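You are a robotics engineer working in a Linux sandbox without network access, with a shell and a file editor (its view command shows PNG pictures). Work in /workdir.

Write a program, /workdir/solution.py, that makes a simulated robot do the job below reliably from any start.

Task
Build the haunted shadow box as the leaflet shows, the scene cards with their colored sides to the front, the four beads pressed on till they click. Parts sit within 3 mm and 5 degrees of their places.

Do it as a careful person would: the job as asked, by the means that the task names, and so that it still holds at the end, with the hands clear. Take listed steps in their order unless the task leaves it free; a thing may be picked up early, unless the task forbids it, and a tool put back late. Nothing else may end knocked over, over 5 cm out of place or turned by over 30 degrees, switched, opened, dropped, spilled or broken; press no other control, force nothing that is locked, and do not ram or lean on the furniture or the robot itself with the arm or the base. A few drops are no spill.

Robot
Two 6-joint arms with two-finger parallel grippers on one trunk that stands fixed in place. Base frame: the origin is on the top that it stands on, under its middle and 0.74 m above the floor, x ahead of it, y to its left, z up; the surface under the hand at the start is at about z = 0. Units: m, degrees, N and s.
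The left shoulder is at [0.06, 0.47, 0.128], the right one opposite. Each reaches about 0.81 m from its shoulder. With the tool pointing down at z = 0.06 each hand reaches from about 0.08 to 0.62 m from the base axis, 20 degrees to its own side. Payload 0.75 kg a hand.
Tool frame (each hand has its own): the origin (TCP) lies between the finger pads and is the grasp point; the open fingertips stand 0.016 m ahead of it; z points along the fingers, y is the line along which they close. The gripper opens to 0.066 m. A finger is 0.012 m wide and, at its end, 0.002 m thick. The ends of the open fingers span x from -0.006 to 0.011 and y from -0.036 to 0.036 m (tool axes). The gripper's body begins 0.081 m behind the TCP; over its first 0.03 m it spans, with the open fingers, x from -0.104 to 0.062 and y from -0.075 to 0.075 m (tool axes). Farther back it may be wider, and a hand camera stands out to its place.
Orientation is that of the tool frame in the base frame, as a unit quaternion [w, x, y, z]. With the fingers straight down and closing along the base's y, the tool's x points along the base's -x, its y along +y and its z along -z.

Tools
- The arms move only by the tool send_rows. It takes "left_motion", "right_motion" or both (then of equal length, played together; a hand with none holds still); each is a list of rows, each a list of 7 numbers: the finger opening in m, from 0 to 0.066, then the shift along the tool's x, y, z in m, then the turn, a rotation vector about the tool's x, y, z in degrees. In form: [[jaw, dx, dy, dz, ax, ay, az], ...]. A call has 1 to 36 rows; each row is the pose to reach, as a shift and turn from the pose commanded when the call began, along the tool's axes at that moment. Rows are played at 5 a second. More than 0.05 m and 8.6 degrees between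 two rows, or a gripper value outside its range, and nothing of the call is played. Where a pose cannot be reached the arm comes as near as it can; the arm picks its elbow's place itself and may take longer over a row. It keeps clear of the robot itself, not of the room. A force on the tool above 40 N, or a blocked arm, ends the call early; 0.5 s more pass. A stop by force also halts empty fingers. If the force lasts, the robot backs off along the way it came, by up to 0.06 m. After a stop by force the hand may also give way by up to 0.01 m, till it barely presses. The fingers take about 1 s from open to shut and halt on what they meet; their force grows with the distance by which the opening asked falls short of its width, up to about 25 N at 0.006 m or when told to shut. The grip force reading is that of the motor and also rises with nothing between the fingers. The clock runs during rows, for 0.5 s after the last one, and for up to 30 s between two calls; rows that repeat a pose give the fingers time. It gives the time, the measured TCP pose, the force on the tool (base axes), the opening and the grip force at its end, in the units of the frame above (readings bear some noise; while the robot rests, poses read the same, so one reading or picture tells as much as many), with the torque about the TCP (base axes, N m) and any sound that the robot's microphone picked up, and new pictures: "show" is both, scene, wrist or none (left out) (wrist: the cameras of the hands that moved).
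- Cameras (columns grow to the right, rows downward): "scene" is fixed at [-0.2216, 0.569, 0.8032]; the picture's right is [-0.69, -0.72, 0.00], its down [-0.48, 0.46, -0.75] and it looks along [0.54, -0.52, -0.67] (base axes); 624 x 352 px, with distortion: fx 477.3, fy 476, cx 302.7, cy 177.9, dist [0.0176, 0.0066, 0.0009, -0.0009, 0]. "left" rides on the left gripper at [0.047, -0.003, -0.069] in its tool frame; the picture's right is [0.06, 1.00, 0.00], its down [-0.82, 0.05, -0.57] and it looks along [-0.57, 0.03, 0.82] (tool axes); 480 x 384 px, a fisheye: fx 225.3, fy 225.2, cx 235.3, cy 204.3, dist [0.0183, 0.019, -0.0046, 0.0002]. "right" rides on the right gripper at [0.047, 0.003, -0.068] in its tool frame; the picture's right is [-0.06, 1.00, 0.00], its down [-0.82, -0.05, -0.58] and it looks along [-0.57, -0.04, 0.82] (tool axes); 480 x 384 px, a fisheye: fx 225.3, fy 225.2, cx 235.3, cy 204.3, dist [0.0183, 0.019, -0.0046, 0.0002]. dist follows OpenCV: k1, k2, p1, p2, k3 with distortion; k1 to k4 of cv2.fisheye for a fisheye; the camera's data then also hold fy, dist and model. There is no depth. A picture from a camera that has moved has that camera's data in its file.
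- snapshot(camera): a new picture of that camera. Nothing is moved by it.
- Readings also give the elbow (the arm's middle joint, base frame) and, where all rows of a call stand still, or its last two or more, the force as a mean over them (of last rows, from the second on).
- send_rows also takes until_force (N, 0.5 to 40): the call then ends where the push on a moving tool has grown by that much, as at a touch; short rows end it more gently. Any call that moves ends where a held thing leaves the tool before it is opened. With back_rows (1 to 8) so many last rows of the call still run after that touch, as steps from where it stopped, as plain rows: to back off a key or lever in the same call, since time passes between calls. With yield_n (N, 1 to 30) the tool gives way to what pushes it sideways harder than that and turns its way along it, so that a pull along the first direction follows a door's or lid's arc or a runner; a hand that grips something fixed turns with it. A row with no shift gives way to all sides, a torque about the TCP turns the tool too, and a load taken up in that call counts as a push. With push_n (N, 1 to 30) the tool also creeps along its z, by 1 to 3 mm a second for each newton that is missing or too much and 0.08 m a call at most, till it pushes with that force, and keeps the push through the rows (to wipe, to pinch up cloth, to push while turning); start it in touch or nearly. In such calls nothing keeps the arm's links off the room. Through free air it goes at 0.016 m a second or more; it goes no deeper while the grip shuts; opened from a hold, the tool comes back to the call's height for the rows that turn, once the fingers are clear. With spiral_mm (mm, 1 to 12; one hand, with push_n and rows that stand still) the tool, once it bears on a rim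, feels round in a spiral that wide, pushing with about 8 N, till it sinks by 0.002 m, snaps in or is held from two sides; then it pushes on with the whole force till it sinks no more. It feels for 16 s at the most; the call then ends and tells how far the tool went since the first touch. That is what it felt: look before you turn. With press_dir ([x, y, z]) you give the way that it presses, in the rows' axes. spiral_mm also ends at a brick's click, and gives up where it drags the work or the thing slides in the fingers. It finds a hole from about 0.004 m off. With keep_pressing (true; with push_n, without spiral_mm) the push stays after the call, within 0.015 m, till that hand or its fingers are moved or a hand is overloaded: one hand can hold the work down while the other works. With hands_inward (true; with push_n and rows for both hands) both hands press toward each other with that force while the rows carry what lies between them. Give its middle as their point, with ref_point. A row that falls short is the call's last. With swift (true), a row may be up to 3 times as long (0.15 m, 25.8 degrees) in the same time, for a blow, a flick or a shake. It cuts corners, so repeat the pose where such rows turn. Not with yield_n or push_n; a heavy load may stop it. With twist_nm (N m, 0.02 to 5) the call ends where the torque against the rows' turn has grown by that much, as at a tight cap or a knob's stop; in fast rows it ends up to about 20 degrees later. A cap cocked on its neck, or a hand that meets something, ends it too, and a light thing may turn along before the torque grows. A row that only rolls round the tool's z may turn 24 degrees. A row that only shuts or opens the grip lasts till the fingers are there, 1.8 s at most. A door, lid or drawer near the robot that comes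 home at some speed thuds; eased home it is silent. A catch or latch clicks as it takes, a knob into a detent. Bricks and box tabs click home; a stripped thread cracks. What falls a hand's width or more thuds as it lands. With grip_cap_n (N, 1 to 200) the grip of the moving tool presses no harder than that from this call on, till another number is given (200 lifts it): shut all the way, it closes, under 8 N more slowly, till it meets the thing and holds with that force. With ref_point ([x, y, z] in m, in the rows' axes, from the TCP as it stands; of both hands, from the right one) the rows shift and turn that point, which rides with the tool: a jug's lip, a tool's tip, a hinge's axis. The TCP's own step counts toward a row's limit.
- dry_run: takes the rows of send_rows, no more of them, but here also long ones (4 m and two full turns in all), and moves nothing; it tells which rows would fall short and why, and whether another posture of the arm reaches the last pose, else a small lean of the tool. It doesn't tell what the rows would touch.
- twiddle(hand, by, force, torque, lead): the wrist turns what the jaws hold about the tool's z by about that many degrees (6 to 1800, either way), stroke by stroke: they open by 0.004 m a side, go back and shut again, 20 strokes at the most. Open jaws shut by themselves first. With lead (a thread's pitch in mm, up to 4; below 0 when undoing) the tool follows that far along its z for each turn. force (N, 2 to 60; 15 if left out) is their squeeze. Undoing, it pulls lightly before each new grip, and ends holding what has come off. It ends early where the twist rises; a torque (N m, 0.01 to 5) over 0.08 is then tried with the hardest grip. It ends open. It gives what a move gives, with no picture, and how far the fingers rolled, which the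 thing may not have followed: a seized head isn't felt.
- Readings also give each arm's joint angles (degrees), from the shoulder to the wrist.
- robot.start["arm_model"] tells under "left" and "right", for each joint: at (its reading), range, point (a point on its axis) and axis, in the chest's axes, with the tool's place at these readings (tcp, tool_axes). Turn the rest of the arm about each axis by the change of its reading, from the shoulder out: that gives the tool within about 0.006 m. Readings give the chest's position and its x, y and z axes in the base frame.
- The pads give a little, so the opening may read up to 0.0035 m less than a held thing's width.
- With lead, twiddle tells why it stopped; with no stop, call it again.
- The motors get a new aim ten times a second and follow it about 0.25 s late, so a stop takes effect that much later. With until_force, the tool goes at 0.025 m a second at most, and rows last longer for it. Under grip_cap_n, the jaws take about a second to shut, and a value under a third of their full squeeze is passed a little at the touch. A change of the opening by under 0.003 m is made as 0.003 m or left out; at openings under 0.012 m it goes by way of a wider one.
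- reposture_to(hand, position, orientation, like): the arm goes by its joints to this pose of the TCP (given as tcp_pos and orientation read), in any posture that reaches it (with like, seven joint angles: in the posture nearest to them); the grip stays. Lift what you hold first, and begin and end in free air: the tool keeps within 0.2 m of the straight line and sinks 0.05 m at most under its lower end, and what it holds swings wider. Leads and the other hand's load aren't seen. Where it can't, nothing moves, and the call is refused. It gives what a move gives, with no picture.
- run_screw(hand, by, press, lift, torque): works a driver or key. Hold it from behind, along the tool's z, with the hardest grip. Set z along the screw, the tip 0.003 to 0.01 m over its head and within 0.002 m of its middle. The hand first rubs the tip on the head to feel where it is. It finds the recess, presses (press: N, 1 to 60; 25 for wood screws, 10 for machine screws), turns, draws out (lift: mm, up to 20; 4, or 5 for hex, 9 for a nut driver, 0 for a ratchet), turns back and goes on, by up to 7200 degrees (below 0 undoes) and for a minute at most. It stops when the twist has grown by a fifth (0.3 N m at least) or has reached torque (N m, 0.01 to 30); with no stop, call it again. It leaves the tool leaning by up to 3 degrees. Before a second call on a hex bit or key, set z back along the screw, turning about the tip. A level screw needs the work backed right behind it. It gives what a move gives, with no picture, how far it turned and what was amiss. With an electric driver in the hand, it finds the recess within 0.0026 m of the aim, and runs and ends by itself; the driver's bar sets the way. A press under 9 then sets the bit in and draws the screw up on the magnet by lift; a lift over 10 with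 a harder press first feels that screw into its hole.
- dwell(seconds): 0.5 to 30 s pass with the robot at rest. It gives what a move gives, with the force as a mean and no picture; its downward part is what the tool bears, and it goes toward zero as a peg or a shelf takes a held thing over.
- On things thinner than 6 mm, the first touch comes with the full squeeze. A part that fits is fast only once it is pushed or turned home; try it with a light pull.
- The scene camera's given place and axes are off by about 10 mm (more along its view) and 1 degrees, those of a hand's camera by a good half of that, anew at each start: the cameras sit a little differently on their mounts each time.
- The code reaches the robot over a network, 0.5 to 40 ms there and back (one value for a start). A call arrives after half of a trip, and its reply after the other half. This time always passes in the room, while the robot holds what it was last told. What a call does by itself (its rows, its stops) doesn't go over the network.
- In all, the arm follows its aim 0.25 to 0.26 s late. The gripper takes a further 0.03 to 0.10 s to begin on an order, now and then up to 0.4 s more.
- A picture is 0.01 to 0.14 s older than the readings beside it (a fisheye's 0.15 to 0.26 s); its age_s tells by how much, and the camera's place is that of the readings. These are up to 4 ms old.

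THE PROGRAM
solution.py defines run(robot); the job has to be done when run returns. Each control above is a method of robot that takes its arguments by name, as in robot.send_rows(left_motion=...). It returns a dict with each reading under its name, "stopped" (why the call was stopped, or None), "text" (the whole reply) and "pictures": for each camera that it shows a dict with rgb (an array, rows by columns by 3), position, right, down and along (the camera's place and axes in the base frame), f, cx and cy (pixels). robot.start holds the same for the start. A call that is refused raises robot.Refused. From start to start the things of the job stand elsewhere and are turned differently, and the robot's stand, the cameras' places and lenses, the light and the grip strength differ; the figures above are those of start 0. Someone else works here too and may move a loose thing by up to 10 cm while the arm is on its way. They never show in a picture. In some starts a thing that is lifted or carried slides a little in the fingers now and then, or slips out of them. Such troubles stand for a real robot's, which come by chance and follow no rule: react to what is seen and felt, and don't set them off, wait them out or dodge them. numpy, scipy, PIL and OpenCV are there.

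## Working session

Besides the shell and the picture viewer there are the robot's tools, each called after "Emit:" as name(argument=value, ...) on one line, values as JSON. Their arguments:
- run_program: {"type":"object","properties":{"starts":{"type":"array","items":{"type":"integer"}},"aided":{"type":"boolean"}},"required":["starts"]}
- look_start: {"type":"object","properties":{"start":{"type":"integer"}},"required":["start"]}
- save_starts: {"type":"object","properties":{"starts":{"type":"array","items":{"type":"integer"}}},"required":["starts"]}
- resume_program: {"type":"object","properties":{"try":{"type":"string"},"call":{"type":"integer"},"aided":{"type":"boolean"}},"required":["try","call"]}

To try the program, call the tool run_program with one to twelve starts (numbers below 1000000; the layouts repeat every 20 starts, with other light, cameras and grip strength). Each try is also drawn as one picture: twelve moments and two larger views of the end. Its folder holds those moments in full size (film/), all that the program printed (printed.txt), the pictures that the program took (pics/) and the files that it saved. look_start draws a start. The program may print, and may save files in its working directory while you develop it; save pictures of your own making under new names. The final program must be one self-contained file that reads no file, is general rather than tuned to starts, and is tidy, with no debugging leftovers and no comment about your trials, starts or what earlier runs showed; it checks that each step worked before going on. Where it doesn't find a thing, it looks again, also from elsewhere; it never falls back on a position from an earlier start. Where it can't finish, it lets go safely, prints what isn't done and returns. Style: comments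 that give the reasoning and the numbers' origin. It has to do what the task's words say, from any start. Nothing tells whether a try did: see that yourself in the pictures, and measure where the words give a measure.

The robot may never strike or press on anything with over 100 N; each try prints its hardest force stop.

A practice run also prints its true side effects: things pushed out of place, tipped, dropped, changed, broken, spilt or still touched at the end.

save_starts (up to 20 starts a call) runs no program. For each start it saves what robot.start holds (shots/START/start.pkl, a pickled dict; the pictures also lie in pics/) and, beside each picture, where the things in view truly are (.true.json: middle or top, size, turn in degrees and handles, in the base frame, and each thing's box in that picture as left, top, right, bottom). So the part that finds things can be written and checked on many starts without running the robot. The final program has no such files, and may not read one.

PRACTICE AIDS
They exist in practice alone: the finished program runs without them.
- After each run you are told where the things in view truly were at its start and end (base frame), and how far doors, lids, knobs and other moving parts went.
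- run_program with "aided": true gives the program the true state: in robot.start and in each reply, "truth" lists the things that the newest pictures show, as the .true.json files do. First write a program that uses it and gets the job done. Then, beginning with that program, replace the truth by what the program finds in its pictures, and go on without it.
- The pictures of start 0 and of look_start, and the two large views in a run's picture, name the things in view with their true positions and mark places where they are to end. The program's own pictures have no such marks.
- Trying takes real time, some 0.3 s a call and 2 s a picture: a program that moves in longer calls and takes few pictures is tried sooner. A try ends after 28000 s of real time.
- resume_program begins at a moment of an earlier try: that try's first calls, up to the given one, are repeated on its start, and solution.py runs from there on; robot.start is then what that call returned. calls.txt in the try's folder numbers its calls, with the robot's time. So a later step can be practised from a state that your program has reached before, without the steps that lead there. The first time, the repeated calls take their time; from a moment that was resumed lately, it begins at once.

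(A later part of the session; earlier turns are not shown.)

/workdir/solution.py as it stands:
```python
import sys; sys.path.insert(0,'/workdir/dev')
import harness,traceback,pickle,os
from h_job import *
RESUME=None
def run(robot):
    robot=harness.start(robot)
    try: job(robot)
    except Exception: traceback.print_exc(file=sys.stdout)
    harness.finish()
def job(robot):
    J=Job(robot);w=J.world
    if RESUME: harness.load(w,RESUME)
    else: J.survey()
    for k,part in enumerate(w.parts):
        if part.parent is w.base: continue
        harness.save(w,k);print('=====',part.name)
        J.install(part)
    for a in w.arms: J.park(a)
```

```bash
cd /workdir; sed -i "s#^RESUME=.*#RESUME=None#" solution.py
grep -n RESUME solution.py; cd dev && python3 -c "import h_job"
```

```text
4:RESUME=None
12:    if RESUME: harness.load(w,RESUME)
```

Emit:
run_program(starts=[2,7,8,10,11,12,13,14,15,16,17,18], aided=true)

```text
start 2: the program ran to its end; ended at 856 s after 552 calls; force stops 0; side effects: none; picture: runs/018_start2/film.png
truly, at the start (base frame, m): shadow box base middle [0.289, -0.036, 0.073], turned -91.0 degrees; grooved wall middle [0.261, 0.345, 0.067], turned -90.0 degrees; grooved wall middle [0.385, 0.345, 0.067], turned -90.0 degrees; white scene card middle [0.371, 0.21, 0.059], turned -90.0 degrees; green scene card middle [0.231, 0.21, 0.059], turned -90.0 degrees; black scene card middle [0.415, 0.21, 0.059], turned -90.0 degrees; purple scene card middle [0.323, 0.21, 0.059], turned -90.0 degrees; blue scene card middle [0.277, 0.21, 0.059], turned -90.0 degrees; battery candle middle [0.335, -0.422, 0.041], turned -91.0 degrees; battery candle middle [0.403, -0.424, 0.041], turned -91.0 degrees; shadow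 box roof middle [0.364, -0.287, 0.032], turned -91.0 degrees; ghost figure middle [0.265, -0.346, 0.032], turned -91.0 degrees; pumpkin figure middle [0.268, -0.22, 0.03], turned -91.0 degrees; cat figure middle [0.266, -0.283, 0.034], turned -91.0 degrees; bat figure middle [0.263, -0.413, 0.027], turned -91.0 degrees; cap bead middle [0.217, -0.227, 0.028], turned 89.0 degrees
truly, at the end (base frame, m): shadow box base middle [0.289, -0.036, 0.073], turned -91.0 degrees; grooved wall middle [0.287, -0.116, 0.07], turned 89.0 degrees; grooved wall middle [0.289, 0.044, 0.07], turned -91.0 degrees; white scene card middle [0.248, -0.035, 0.076], turned -91.0 degrees; green scene card middle [0.268, -0.035, 0.076], turned -90.0 degrees; black scene card middle [0.288, -0.035, 0.076], turned -91.0 degrees; battery candle middle [0.366, -0.07, 0.03], turned -61.0 degrees; shadow box roof middle [0.288, -0.036, 0.146], turned -91.0 degrees; ghost figure middle [0.205, 0.017, 0.035], turned -91.0 degrees; pumpkin figure middle [0.204, -0.035, 0.033], turned -91.0 degrees; cat figure middle [0.203, -0.087, 0.037], turned -91.0 degrees; bat figure middle [0.288, -0.036, 0.166], turned -91.0 degrees; cap bead middle [0.35, 0.043, 0.146], turned -11.0 degrees; cap bead middle [0.347, -0.117, 0.146], turned -130.0 degrees; cap bead middle [0.23, 0.045, 0.146], turned -71.0 degrees; cap bead middle [0.227, -0.115, 0.146], turned -91.0 degrees

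start 7: the program ran to its end; ended at 929 s after 593 calls; force stops 0; side effects: none; picture: runs/018_start7/film.png
truly, at the start (base frame, m): shadow box base middle [0.289, -0.033, 0.073], turned -87.0 degrees; grooved wall middle [0.276, 0.337, 0.067], turned -97.0 degrees; grooved wall middle [0.399, 0.323, 0.067], turned -97.0 degrees; white scene card middle [0.37, 0.19, 0.059], turned -97.0 degrees; green scene card middle [0.231, 0.206, 0.059], turned -97.0 degrees; black scene card middle [0.414, 0.185, 0.059], turned -97.0 degrees; purple scene card middle [0.322, 0.196, 0.059], turned -97.0 degrees; blue scene card middle [0.277, 0.201, 0.059], turned -97.0 degrees; battery candle middle [0.351, -0.407, 0.041], turned -87.0 degrees; battery candle middle [0.419, -0.403, 0.041], turned -87.0 degrees; shadow box roof middle [0.369, -0.27, 0.032], turned -87.0 degrees; ghost figure middle [0.274, -0.337, 0.032], turned -87.0 degrees; pumpkin figure middle [0.267, -0.211, 0.03], turned -87.0 degrees; cat figure middle [0.271, -0.274, 0.034], turned -87.0 degrees; bat figure middle [0.279, -0.404, 0.027], turned -87.0 degrees; cap bead middle [0.216, -0.223, 0.028], turned 93.0 degrees
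truly, at the end (base frame, m): shadow box base middle [0.289, -0.033, 0.073], turned -87.0 degrees; grooved wall middle [0.293, -0.113, 0.07], turned 93.0 degrees; grooved wall middle [0.285, 0.047, 0.07], turned -87.0 degrees; white scene card middle [0.249, -0.034, 0.076], turned -87.0 degrees; green scene card middle [0.269, -0.034, 0.076], turned -87.0 degrees; black scene card middle [0.289, -0.032, 0.076], turned -87.0 degrees; shadow box roof middle [0.288, -0.033, 0.146], turned -87.0 degrees; ghost figure middle [0.202, 0.015, 0.035], turned -86.0 degrees; pumpkin figure middle [0.204, -0.037, 0.033], turned -87.0 degrees; cat figure middle [0.207, -0.089, 0.037], turned -87.0 degrees; bat figure middle [0.288, -0.033, 0.166], turned -87.0 degrees; cap bead middle [0.345, 0.05, 0.146], turned -148.0 degrees; cap bead middle [0.353, -0.11, 0.146], turned -27.0 degrees; cap bead middle [0.225, 0.044, 0.146], turned -7.0 degrees; cap bead middle [0.233, -0.116, 0.146], turned 151.0 degrees; trimmings rack middle [0.32, -0.307, 0.01], turned -87.0 degrees

start 8: the program ran to its end; ended at 944 s after 617 calls; force stops 0; side effects: none; picture: runs/018_start8/film.png
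truly, at the start (base frame, m): shadow box base middle [0.329, -0.036, 0.073], turned -84.0 degrees; grooved wall middle [0.261, 0.33, 0.067], turned -90.0 degrees; grooved wall middle [0.385, 0.33, 0.067], turned -90.0 degrees; white scene card middle [0.371, 0.195, 0.059], turned -90.0 degrees; green scene card middle [0.231, 0.195, 0.059], turned -90.0 degrees; black scene card middle [0.415, 0.195, 0.059], turned -90.0 degrees; purple scene card middle [0.323, 0.195, 0.059], turned -90.0 degrees; blue scene card middle [0.277, 0.195, 0.059], turned -90.0 degrees; battery candle middle [0.333, -0.413, 0.041], turned -94.0 degrees; battery candle middle [0.401, -0.418, 0.041], turned -94.0 degrees; shadow box roof middle [0.369, -0.279, 0.032], turned -94.0 degrees; ghost figure middle [0.267, -0.333, 0.032], turned -94.0 degrees; pumpkin figure middle [0.276, -0.207, 0.03], turned -94.0 degrees; cat figure middle [0.271, -0.27, 0.034], turned -94.0 degrees; bat figure middle [0.262, -0.401, 0.027], turned -94.0 degrees; cap bead middle [0.224, -0.213, 0.028], turned 86.0 degrees
truly, at the end (base frame, m): shadow box base middle [0.329, -0.036, 0.073], turned -84.0 degrees; grooved wall middle [0.337, -0.116, 0.07], turned 96.0 degrees; grooved wall middle [0.32, 0.044, 0.07], turned -84.0 degrees; white scene card middle [0.289, -0.041, 0.076], turned -84.0 degrees; green scene card middle [0.309, -0.038, 0.076], turned -84.0 degrees; black scene card middle [0.329, -0.037, 0.076], turned -84.0 degrees; purple scene card middle [0.348, -0.034, 0.076], turned -84.0 degrees; battery candle middle [0.411, -0.06, 0.03], turned -54.0 degrees; shadow box roof middle [0.328, -0.036, 0.146], turned -84.0 degrees; ghost figure middle [0.239, 0.006, 0.035], turned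 -84.0 degrees; pumpkin figure middle [0.245, -0.045, 0.033], turned -83.0 degrees; cat figure middle [0.25, -0.097, 0.037], turned -84.0 degrees; bat figure middle [0.328, -0.035, 0.166], turned -84.0 degrees; cap bead middle [0.38, 0.05, 0.146], turned -144.0 degrees; cap bead middle [0.397, -0.109, 0.146], turned -124.0 degrees; cap bead middle [0.261, 0.037, 0.146], turned -24.0 degrees

start 10: the program ran to its end; ended at 937 s after 556 calls; force stops 0; side effects: none; picture: runs/018_start10/film.png
truly, at the start (base frame, m): shadow box base middle [0.332, -0.036, 0.073], turned -79.0 degrees; grooved wall middle [0.262, 0.343, 0.067], turned -92.0 degrees; grooved wall middle [0.386, 0.339, 0.067], turned -92.0 degrees; white scene card middle [0.368, 0.204, 0.059], turned -92.0 degrees; green scene card middle [0.228, 0.209, 0.059], turned -92.0 degrees; black scene card middle [0.412, 0.203, 0.059], turned -92.0 degrees; purple scene card middle [0.32, 0.206, 0.059], turned -92.0 degrees; blue scene card middle [0.274, 0.207, 0.059], turned -92.0 degrees; battery candle middle [0.355, -0.427, 0.041], turned -88.0 degrees; battery candle middle [0.423, -0.424, 0.041], turned -88.0 degrees; shadow box roof middle [0.376, -0.29, 0.032], turned -88.0 degrees; ghost figure middle [0.28, -0.354, 0.032], turned -88.0 degrees; pumpkin figure middle [0.276, -0.228, 0.03], turned -88.0 degrees; cat figure middle [0.278, -0.291, 0.034], turned -88.0 degrees; bat figure middle [0.283, -0.422, 0.027], turned -88.0 degrees; cap bead middle [0.225, -0.239, 0.028], turned 92.0 degrees
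truly, at the end (base frame, m): shadow box base middle [0.293, -0.046, 0.073], turned -78.0 degrees; grooved wall middle [0.31, -0.124, 0.07], turned 102.0 degrees; grooved wall middle [0.276, 0.032, 0.07], turned -78.0 degrees; white scene card middle [0.254, -0.054, 0.076], turned -78.0 degrees; green scene card middle [0.273, -0.051, 0.076], turned -78.0 degrees; battery candle middle [0.363, 0.002, 0.03], turned 72.0 degrees; battery candle middle [0.376, -0.061, 0.03], turned -46.0 degrees; shadow box roof middle [0.293, -0.047, 0.146], turned -78.0 degrees; ghost figure middle [0.193, -0.017, 0.04], turned -80.0 degrees; pumpkin figure middle [0.21, -0.065, 0.033], turned -78.0 degrees; cat figure middle [0.278, -0.291, 0.034], turned -88.0 degrees; bat figure middle [0.283, -0.422, 0.027], turned -88.0 degrees; cap bead middle [0.335, 0.044, 0.146], turned 180.0 degrees; cap bead middle [0.369, -0.112, 0.146], turned -118.0 degrees; cap bead middle [0.218, 0.019, 0.146], turned 1.0 degrees; cap bead middle [0.252, -0.137, 0.146], turned -98.0 degrees

start 11: the program ran to its end; ended at 886 s after 570 calls; force stops 0; side effects: none; picture: runs/018_start11/film.png
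truly, at the start (base frame, m): shadow box base middle [0.315, -0.038, 0.073], turned -81.0 degrees; grooved wall middle [0.271, 0.334, 0.067], turned -96.0 degrees; grooved wall middle [0.394, 0.322, 0.067], turned -96.0 degrees; white scene card middle [0.367, 0.189, 0.059], turned -96.0 degrees; green scene card middle [0.228, 0.203, 0.059], turned -96.0 degrees; black scene card middle [0.411, 0.185, 0.059], turned -96.0 degrees; purple scene card middle [0.32, 0.194, 0.059], turned -96.0 degrees; blue scene card middle [0.274, 0.198, 0.059], turned -96.0 degrees; battery candle middle [0.333, -0.43, 0.041], turned -99.0 degrees; battery candle middle [0.4, -0.441, 0.041], turned -99.0 degrees; shadow box roof middle [0.379, -0.3, 0.032], turned -99.0 degrees; ghost figure middle [0.273, -0.345, 0.032], turned -99.0 degrees; pumpkin figure middle [0.293, -0.22, 0.03], turned -99.0 degrees; cat figure middle [0.283, -0.283, 0.034], turned -99.0 degrees; bat figure middle [0.263, -0.412, 0.027], turned -99.0 degrees; cap bead middle [0.241, -0.221, 0.028], turned 81.0 degrees
truly, at the end (base frame, m): shadow box base middle [0.315, -0.038, 0.073], turned -81.0 degrees; grooved wall middle [0.327, -0.117, 0.07], turned 98.0 degrees; grooved wall middle [0.303, 0.041, 0.07], turned -82.0 degrees; white scene card middle [0.276, -0.043, 0.076], turned -82.0 degrees; green scene card middle [0.296, -0.041, 0.076], turned -82.0 degrees; shadow box roof middle [0.316, -0.038, 0.146], turned -81.0 degrees; ghost figure middle [0.223, 0.0, 0.035], turned -81.0 degrees; pumpkin figure middle [0.231, -0.05, 0.033], turned -81.0 degrees; cat figure middle [0.239, -0.102, 0.037], turned -82.0 degrees; bat figure middle [0.316, -0.038, 0.166], turned -81.0 degrees; cap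 bead middle [0.362, 0.05, 0.146], turned 179.0 degrees; cap bead middle [0.387, -0.108, 0.146], turned -142.0 degrees; cap bead middle [0.244, 0.032, 0.146], turned 178.0 degrees; cap bead middle [0.268, -0.126, 0.146], turned -142.0 degrees; trimmings rack middle [0.324, -0.325, 0.01], turned -99.0 degrees; scene rack middle [0.324, 0.234, 0.01], turned -96.0 degrees

start 12: the program ran to its end; ended at 1173 s after 778 calls; force stops 0; side effects: none; picture: runs/018_start12/film.png
truly, at the start (base frame, m): shadow box base middle [0.343, -0.045, 0.073], turned -102.0 degrees; grooved wall middle [0.311, 0.33, 0.067], turned -90.0 degrees; grooved wall middle [0.435, 0.33, 0.067], turned -90.0 degrees; white scene card middle [0.421, 0.195, 0.059], turned -90.0 degrees; green scene card middle [0.281, 0.195, 0.059], turned -90.0 degrees; black scene card middle [0.465, 0.195, 0.059], turned -90.0 degrees; purple scene card middle [0.373, 0.195, 0.059], turned -90.0 degrees; blue scene card middle [0.327, 0.195, 0.059], turned -90.0 degrees; battery candle middle [0.398, -0.427, 0.041], turned -90.0 degrees; battery candle middle [0.466, -0.427, 0.041], turned -90.0 degrees; shadow box roof middle [0.424, -0.291, 0.032], turned -90.0 degrees; ghost figure middle [0.326, -0.352, 0.032], turned -90.0 degrees; pumpkin figure middle [0.326, -0.226, 0.03], turned -90.0 degrees; cat figure middle [0.326, -0.289, 0.034], turned -90.0 degrees; bat figure middle [0.326, -0.42, 0.027], turned -90.0 degrees; cap bead middle [0.275, -0.235, 0.028], turned 90.0 degrees
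truly, at the end (base frame, m): shadow box base middle [0.343, -0.045, 0.073], turned -102.0 degrees; grooved wall middle [0.327, -0.123, 0.07], turned 78.0 degrees; grooved wall middle [0.359, 0.034, 0.07], turned -102.0 degrees; white scene card middle [0.304, -0.036, 0.076], turned -101.0 degrees; green scene card middle [0.323, -0.041, 0.076], turned -102.0 degrees; black scene card middle [0.343, -0.044, 0.076], turned -102.0 degrees; purple scene card middle [0.363, -0.048, 0.076], turned -101.0 degrees; shadow box roof middle [0.344, -0.045, 0.146], turned -102.0 degrees; ghost figure middle [0.271, 0.023, 0.035], turned -102.0 degrees; pumpkin figure middle [0.26, -0.027, 0.033], turned -102.0 degrees; cat figure middle [0.25, -0.078, 0.037], turned -102.0 degrees; bat figure middle [0.344, -0.045, 0.166], turned -102.0 degrees; cap bead middle [0.419, 0.021, 0.146], turned -21.0 degrees; cap bead middle [0.386, -0.136, 0.146], turned -102.0 degrees; cap bead middle [0.301, 0.046, 0.146], turned -23.0 degrees; cap bead middle [0.268, -0.111, 0.146], turned -50.0 degrees

start 13: the program ran to its end; ended at 998 s after 634 calls; force stops 0; side effects: none; picture: runs/018_start13/film.png
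truly, at the start (base frame, m): shadow box base middle [0.287, -0.034, 0.073], turned -93.0 degrees; grooved wall middle [0.267, 0.339, 0.067], turned -90.0 degrees; grooved wall middle [0.391, 0.338, 0.067], turned -90.0 degrees; white scene card middle [0.376, 0.203, 0.059], turned -90.0 degrees; green scene card middle [0.236, 0.204, 0.059], turned -90.0 degrees; black scene card middle [0.42, 0.203, 0.059], turned -90.0 degrees; purple scene card middle [0.328, 0.204, 0.059], turned -90.0 degrees; blue scene card middle [0.282, 0.204, 0.059], turned -90.0 degrees; battery candle middle [0.332, -0.41, 0.041], turned -95.0 degrees; battery candle middle [0.4, -0.416, 0.041], turned -95.0 degrees; shadow box roof middle [0.37, -0.277, 0.032], turned -95.0 degrees; ghost figure middle [0.267, -0.329, 0.032], turned -95.0 degrees; pumpkin figure middle [0.278, -0.204, 0.03], turned -95.0 degrees; cat figure middle [0.272, -0.266, 0.034], turned -95.0 degrees; bat figure middle [0.261, -0.397, 0.027], turned -95.0 degrees; cap bead middle [0.227, -0.208, 0.028], turned 85.0 degrees
truly, at the end (base frame, m): shadow box base middle [0.287, -0.034, 0.073], turned -93.0 degrees; grooved wall middle [0.283, -0.114, 0.07], turned 87.0 degrees; grooved wall middle [0.292, 0.046, 0.07], turned -93.0 degrees; white scene card middle [0.247, -0.032, 0.076], turned -93.0 degrees; green scene card middle [0.267, -0.033, 0.076], turned -93.0 degrees; black scene card middle [0.288, -0.033, 0.076], turned -93.0 degrees; purple scene card middle [0.307, -0.034, 0.076], turned -93.0 degrees; blue scene card middle [0.327, -0.036, 0.076], turned -93.0 degrees; battery candle middle [0.367, -0.006, 0.03], turned -163.0 degrees; battery candle middle [0.364, -0.07, 0.03], turned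 -64.0 degrees; shadow box roof middle [0.287, -0.034, 0.146], turned -93.0 degrees; ghost figure middle [0.205, 0.023, 0.035], turned -93.0 degrees; pumpkin figure middle [0.202, -0.029, 0.033], turned -92.0 degrees; cat figure middle [0.2, -0.081, 0.037], turned -93.0 degrees; bat figure middle [0.287, -0.034, 0.166], turned -93.0 degrees; cap bead middle [0.352, 0.043, 0.146], turned -33.0 degrees

start 14: the program ran to its end; ended at 979 s after 645 calls; force stops 0; side effects: none; picture: runs/018_start14/film.png
truly, at the start (base frame, m): shadow box base middle [0.31, -0.041, 0.073], turned -77.0 degrees; grooved wall middle [0.261, 0.33, 0.067], turned -90.0 degrees; grooved wall middle [0.385, 0.33, 0.067], turned -90.0 degrees; white scene card middle [0.371, 0.195, 0.059], turned -90.0 degrees; green scene card middle [0.231, 0.195, 0.059], turned -90.0 degrees; black scene card middle [0.415, 0.195, 0.059], turned -90.0 degrees; purple scene card middle [0.323, 0.195, 0.059], turned -90.0 degrees; blue scene card middle [0.277, 0.195, 0.059], turned -90.0 degrees; battery candle middle [0.35, -0.441, 0.041], turned -91.0 degrees; battery candle middle [0.418, -0.442, 0.041], turned -91.0 degrees; shadow box roof middle [0.378, -0.305, 0.032], turned -91.0 degrees; ghost figure middle [0.279, -0.365, 0.032], turned -91.0 degrees; pumpkin figure middle [0.281, -0.239, 0.03], turned -91.0 degrees; cat figure middle [0.28, -0.302, 0.034], turned -91.0 degrees; bat figure middle [0.278, -0.433, 0.027], turned -91.0 degrees; cap bead middle [0.23, -0.247, 0.028], turned 89.0 degrees
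truly, at the end (base frame, m): shadow box base middle [0.31, -0.041, 0.073], turned -77.0 degrees; grooved wall middle [0.328, -0.119, 0.07], turned 103.0 degrees; grooved wall middle [0.292, 0.037, 0.07], turned -77.0 degrees; white scene card middle [0.271, -0.05, 0.076], turned -77.0 degrees; shadow box roof middle [0.31, -0.04, 0.146], turned -77.0 degrees; ghost figure middle [0.216, -0.01, 0.035], turned -77.0 degrees; pumpkin figure middle [0.227, -0.06, 0.033], turned -77.0 degrees; cat figure middle [0.239, -0.111, 0.037], turned -77.0 degrees; bat figure middle [0.31, -0.04, 0.166], turned -77.0 degrees; cap bead middle [0.351, 0.051, 0.146], turned -16.0 degrees; cap bead middle [0.234, 0.024, 0.146], turned -77.0 degrees; cap bead middle [0.27, -0.132, 0.146], turned -97.0 degrees; trimmings rack middle [0.326, -0.338, 0.01], turned -91.0 degrees; scene rack middle [0.323, 0.235, 0.01], turned -90.0 degrees

start 15: the program ran to its end; ended at 882 s after 562 calls; force stops 0; side effects: none; picture: runs/018_start15/film.png
truly, at the start (base frame, m): shadow box base middle [0.323, -0.019, 0.073], turned -88.0 degrees; grooved wall middle [0.261, 0.34, 0.067], turned -87.0 degrees; grooved wall middle [0.385, 0.345, 0.067], turned -87.0 degrees; white scene card middle [0.377, 0.21, 0.059], turned -87.0 degrees; green scene card middle [0.237, 0.204, 0.059], turned -87.0 degrees; black scene card middle [0.421, 0.212, 0.059], turned -87.0 degrees; purple scene card middle [0.329, 0.208, 0.059], turned -87.0 degrees; blue scene card middle [0.283, 0.206, 0.059], turned -87.0 degrees; battery candle middle [0.346, -0.422, 0.041], turned -91.0 degrees; battery candle middle [0.414, -0.423, 0.041], turned -91.0 degrees; shadow box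 roof middle [0.375, -0.286, 0.032], turned -91.0 degrees; ghost figure middle [0.276, -0.345, 0.032], turned -91.0 degrees; pumpkin figure middle [0.278, -0.219, 0.03], turned -91.0 degrees; cat figure middle [0.277, -0.282, 0.034], turned -91.0 degrees; bat figure middle [0.274, -0.413, 0.027], turned -91.0 degrees; cap bead middle [0.227, -0.227, 0.028], turned 89.0 degrees
truly, at the end (base frame, m): shadow box base middle [0.269, 0.005, 0.073], turned -88.0 degrees; grooved wall middle [0.273, -0.075, 0.07], turned 92.0 degrees; grooved wall middle [0.266, 0.085, 0.07], turned -88.0 degrees; white scene card middle [0.23, 0.005, 0.076], turned -88.0 degrees; green scene card middle [0.25, 0.005, 0.076], turned -88.0 degrees; black scene card middle [0.269, 0.005, 0.076], turned -88.0 degrees; battery candle middle [0.346, 0.039, 0.03], turned -177.0 degrees; battery candle middle [0.348, -0.025, 0.03], turned -59.0 degrees; shadow box roof middle [0.269, 0.006, 0.146], turned -88.0 degrees; ghost figure middle [0.182, 0.053, 0.035], turned -87.0 degrees; pumpkin figure middle [0.185, 0.002, 0.033], turned -88.0 degrees; cat figure middle [0.187, -0.05, 0.037], turned -88.0 degrees; bat figure middle [0.27, 0.006, 0.166], turned -88.0 degrees; cap bead middle [0.326, 0.087, 0.146], turned 173.0 degrees; cap bead middle [0.332, -0.073, 0.146], turned -68.0 degrees; cap bead middle [0.206, 0.083, 0.146], turned -105.0 degrees

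start 16: the program ran to its end; ended at 972 s after 617 calls; force stops 0; side effects: none; picture: runs/018_start16/film.png
truly, at the start (base frame, m): shadow box base middle [0.31, -0.041, 0.073], turned -89.0 degrees; grooved wall middle [0.261, 0.33, 0.067], turned -90.0 degrees; grooved wall middle [0.385, 0.33, 0.067], turned -90.0 degrees; white scene card middle [0.371, 0.195, 0.059], turned -90.0 degrees; green scene card middle [0.231, 0.195, 0.059], turned -90.0 degrees; black scene card middle [0.415, 0.195, 0.059], turned -90.0 degrees; purple scene card middle [0.323, 0.195, 0.059], turned -90.0 degrees; blue scene card middle [0.277, 0.195, 0.059], turned -90.0 degrees; battery candle middle [0.328, -0.393, 0.041], turned -90.0 degrees; battery candle middle [0.396, -0.393, 0.041], turned -90.0 degrees; shadow box roof middle [0.354, -0.257, 0.032], turned -90.0 degrees; ghost figure middle [0.256, -0.318, 0.032], turned -90.0 degrees; pumpkin figure middle [0.257, -0.192, 0.03], turned -90.0 degrees; cat figure middle [0.256, -0.255, 0.034], turned -90.0 degrees; bat figure middle [0.256, -0.386, 0.027], turned -90.0 degrees; cap bead middle [0.206, -0.2, 0.028], turned 90.0 degrees
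truly, at the end (base frame, m): shadow box base middle [0.31, -0.041, 0.073], turned -89.0 degrees; grooved wall middle [0.31, -0.121, 0.07], turned 91.0 degrees; grooved wall middle [0.308, 0.039, 0.07], turned -89.0 degrees; white scene card middle [0.269, -0.042, 0.076], turned -89.0 degrees; green scene card middle [0.289, -0.041, 0.076], turned -89.0 degrees; black scene card middle [0.309, -0.041, 0.076], turned -89.0 degrees; battery candle middle [0.389, -0.071, 0.03], turned -59.0 degrees; shadow box roof middle [0.309, -0.041, 0.146], turned -89.0 degrees; ghost figure middle [0.224, 0.01, 0.035], turned -89.0 degrees; pumpkin figure middle [0.225, -0.042, 0.033], turned -89.0 degrees; cat figure middle [0.225, -0.094, 0.037], turned -90.0 degrees; bat figure middle [0.309, -0.041, 0.166], turned -89.0 degrees; cap bead middle [0.368, 0.04, 0.146], turned 173.0 degrees; cap bead middle [0.371, -0.12, 0.146], turned -150.0 degrees; cap bead middle [0.248, 0.038, 0.146], turned -129.0 degrees; cap bead middle [0.251, -0.122, 0.146], turned -110.0 degrees

start 17: the program ran to its end; ended at 955 s after 618 calls; force stops 0; side effects: none; picture: runs/018_start17/film.png
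truly, at the start (base frame, m): shadow box base middle [0.333, -0.021, 0.073], turned -84.0 degrees; grooved wall middle [0.261, 0.33, 0.067], turned -90.0 degrees; grooved wall middle [0.385, 0.33, 0.067], turned -90.0 degrees; white scene card middle [0.371, 0.195, 0.059], turned -90.0 degrees; green scene card middle [0.231, 0.195, 0.059], turned -90.0 degrees; black scene card middle [0.415, 0.195, 0.059], turned -90.0 degrees; purple scene card middle [0.323, 0.195, 0.059], turned -90.0 degrees; blue scene card middle [0.277, 0.195, 0.059], turned -90.0 degrees; battery candle middle [0.343, -0.407, 0.041], turned -94.0 degrees; battery candle middle [0.411, -0.413, 0.041], turned -94.0 degrees; shadow box roof middle [0.379, -0.274, 0.032], turned -94.0 degrees; ghost figure middle [0.277, -0.328, 0.032], turned -94.0 degrees; pumpkin figure middle [0.287, -0.202, 0.03], turned -94.0 degrees; cat figure middle [0.282, -0.264, 0.034], turned -94.0 degrees; bat figure middle [0.272, -0.395, 0.027], turned -94.0 degrees; cap bead middle [0.235, -0.207, 0.028], turned 86.0 degrees
truly, at the end (base frame, m): shadow box base middle [0.333, -0.021, 0.073], turned -84.0 degrees; grooved wall middle [0.341, -0.101, 0.07], turned 96.0 degrees; grooved wall middle [0.325, 0.058, 0.07], turned -84.0 degrees; white scene card middle [0.294, -0.025, 0.076], turned -84.0 degrees; green scene card middle [0.314, -0.023, 0.076], turned -84.0 degrees; black scene card middle [0.333, -0.021, 0.076], turned -84.0 degrees; purple scene card middle [0.353, -0.019, 0.076], turned -85.0 degrees; battery candle middle [0.409, 0.018, 0.03], turned 75.0 degrees; battery candle middle [0.415, -0.045, 0.03], turned -148.0 degrees; shadow box roof middle [0.333, -0.021, 0.146], turned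 -84.0 degrees; cat figure middle [0.254, -0.082, 0.037], turned -84.0 degrees; bat figure middle [0.333, -0.02, 0.166], turned -84.0 degrees; cap bead middle [0.385, 0.064, 0.146], turned 16.0 degrees; cap bead middle [0.401, -0.095, 0.146], turned -124.0 degrees; cap bead middle [0.266, 0.052, 0.146], turned -65.0 degrees; cap bead middle [0.281, -0.107, 0.146], turned 55.0 degrees

start 18: the program ran to its end; ended at 925 s after 584 calls; force stops 0; side effects: none; picture: runs/018_start18/film.png
truly, at the start (base frame, m): shadow box base middle [0.37, -0.064, 0.073], turned -86.0 degrees; grooved wall middle [0.31, 0.333, 0.067], turned -87.0 degrees; grooved wall middle [0.434, 0.339, 0.067], turned -87.0 degrees; white scene card middle [0.427, 0.204, 0.059], turned -87.0 degrees; green scene card middle [0.287, 0.196, 0.059], turned -87.0 degrees; black scene card middle [0.471, 0.206, 0.059], turned -87.0 degrees; purple scene card middle [0.379, 0.201, 0.059], turned -87.0 degrees; blue scene card middle [0.333, 0.199, 0.059], turned -87.0 degrees; battery candle middle [0.405, -0.428, 0.041], turned -86.0 degrees; battery candle middle [0.473, -0.424, 0.041], turned -86.0 degrees; shadow box roof middle [0.423, -0.291, 0.032], turned -86.0 degrees; ghost figure middle [0.329, -0.358, 0.032], turned -86.0 degrees; pumpkin figure middle [0.321, -0.232, 0.03], turned -86.0 degrees; cat figure middle [0.325, -0.295, 0.034], turned -86.0 degrees; bat figure middle [0.333, -0.426, 0.027], turned -86.0 degrees; cap bead middle [0.27, -0.244, 0.028], turned 94.0 degrees
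truly, at the end (base frame, m): shadow box base middle [0.37, -0.064, 0.073], turned -86.0 degrees; grooved wall middle [0.376, -0.144, 0.07], turned 95.0 degrees; grooved wall middle [0.364, 0.016, 0.07], turned -86.0 degrees; white scene card middle [0.329, -0.066, 0.076], turned -86.0 degrees; green scene card middle [0.35, -0.066, 0.076], turned -86.0 degrees; black scene card middle [0.369, -0.063, 0.076], turned -86.0 degrees; purple scene card middle [0.389, -0.062, 0.076], turned -86.0 degrees; blue scene card middle [0.409, -0.06, 0.076], turned -86.0 degrees; battery candle middle [0.451, -0.091, 0.03], turned -172.0 degrees; shadow box roof middle [0.369, -0.063, 0.146], turned -86.0 degrees; ghost figure middle [0.281, -0.019, 0.035], turned -85.0 degrees; pumpkin figure middle [0.285, -0.071, 0.033], turned -86.0 degrees; cat figure middle [0.289, -0.122, 0.037], turned -85.0 degrees; bat figure middle [0.369, -0.063, 0.166], turned -85.0 degrees; cap bead middle [0.423, 0.021, 0.146], turned 174.0 degrees; cap bead middle [0.436, -0.139, 0.146], turned -125.0 degrees
```

```bash
cd /workdir; ls; wc -l dev/*.py; cat solution.py
```

```text
dev
pics
runs
shots
solution.py
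start0
v
    49 dev/a_geom.py
   148 dev/b_shape.py
   177 dev/c_parts.py
   387 dev/d_vision.py
    68 dev/devv.py
   292 dev/e_arm.py
     4 dev/ed.py
   301 dev/f_world.py
   252 dev/g_plan.py
   388 dev/h_job.py
    65 dev/harness.py
   156 dev/lib.py
    27 dev/t_a.py
     8 dev/t_b.py
    32 dev/t_base.py
    29 dev/t_bias.py
    15 dev/t_c.py
     7 dev/t_fig.py
    19 dev/t_fine.py
    34 dev/t_finger.py
    10 dev/t_hull.py
    10 dev/t_leaf.py
    26 dev/t_leaf2.py
    20 dev/t_paint.py
    24 dev/t_plan.py
     8 dev/t_pump.py
    50 dev/t_rack.py
    17 dev/t_sag.py
     7 dev/t_sheet.py
    25 dev/t_ten.py
    37 dev/t_tray.py
    19 dev/t_tray2.py
    43 dev/t_wall.py
    24 dev/t_why.py
     8 dev/t_zoom.py
  2786 total
import sys; sys.path.insert(0,'/workdir/dev')
import harness,traceback,pickle,os
from h_job import *
RESUME=None
def run(robot):
    robot=harness.start(robot)
    try: job(robot)
    except Exception: traceback.print_exc(file=sys.stdout)
    harness.finish()
def job(robot):
    J=Job(robot);w=J.world
    if RESUME: harness.load(w,RESUME)
    else: J.survey()
    for k,part in enumerate(w.parts):
        if part.parent is w.base: continue
        harness.save(w,k);print('=====',part.name)
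        J.install(part)
    for a in w.arms: J.park(a)
```

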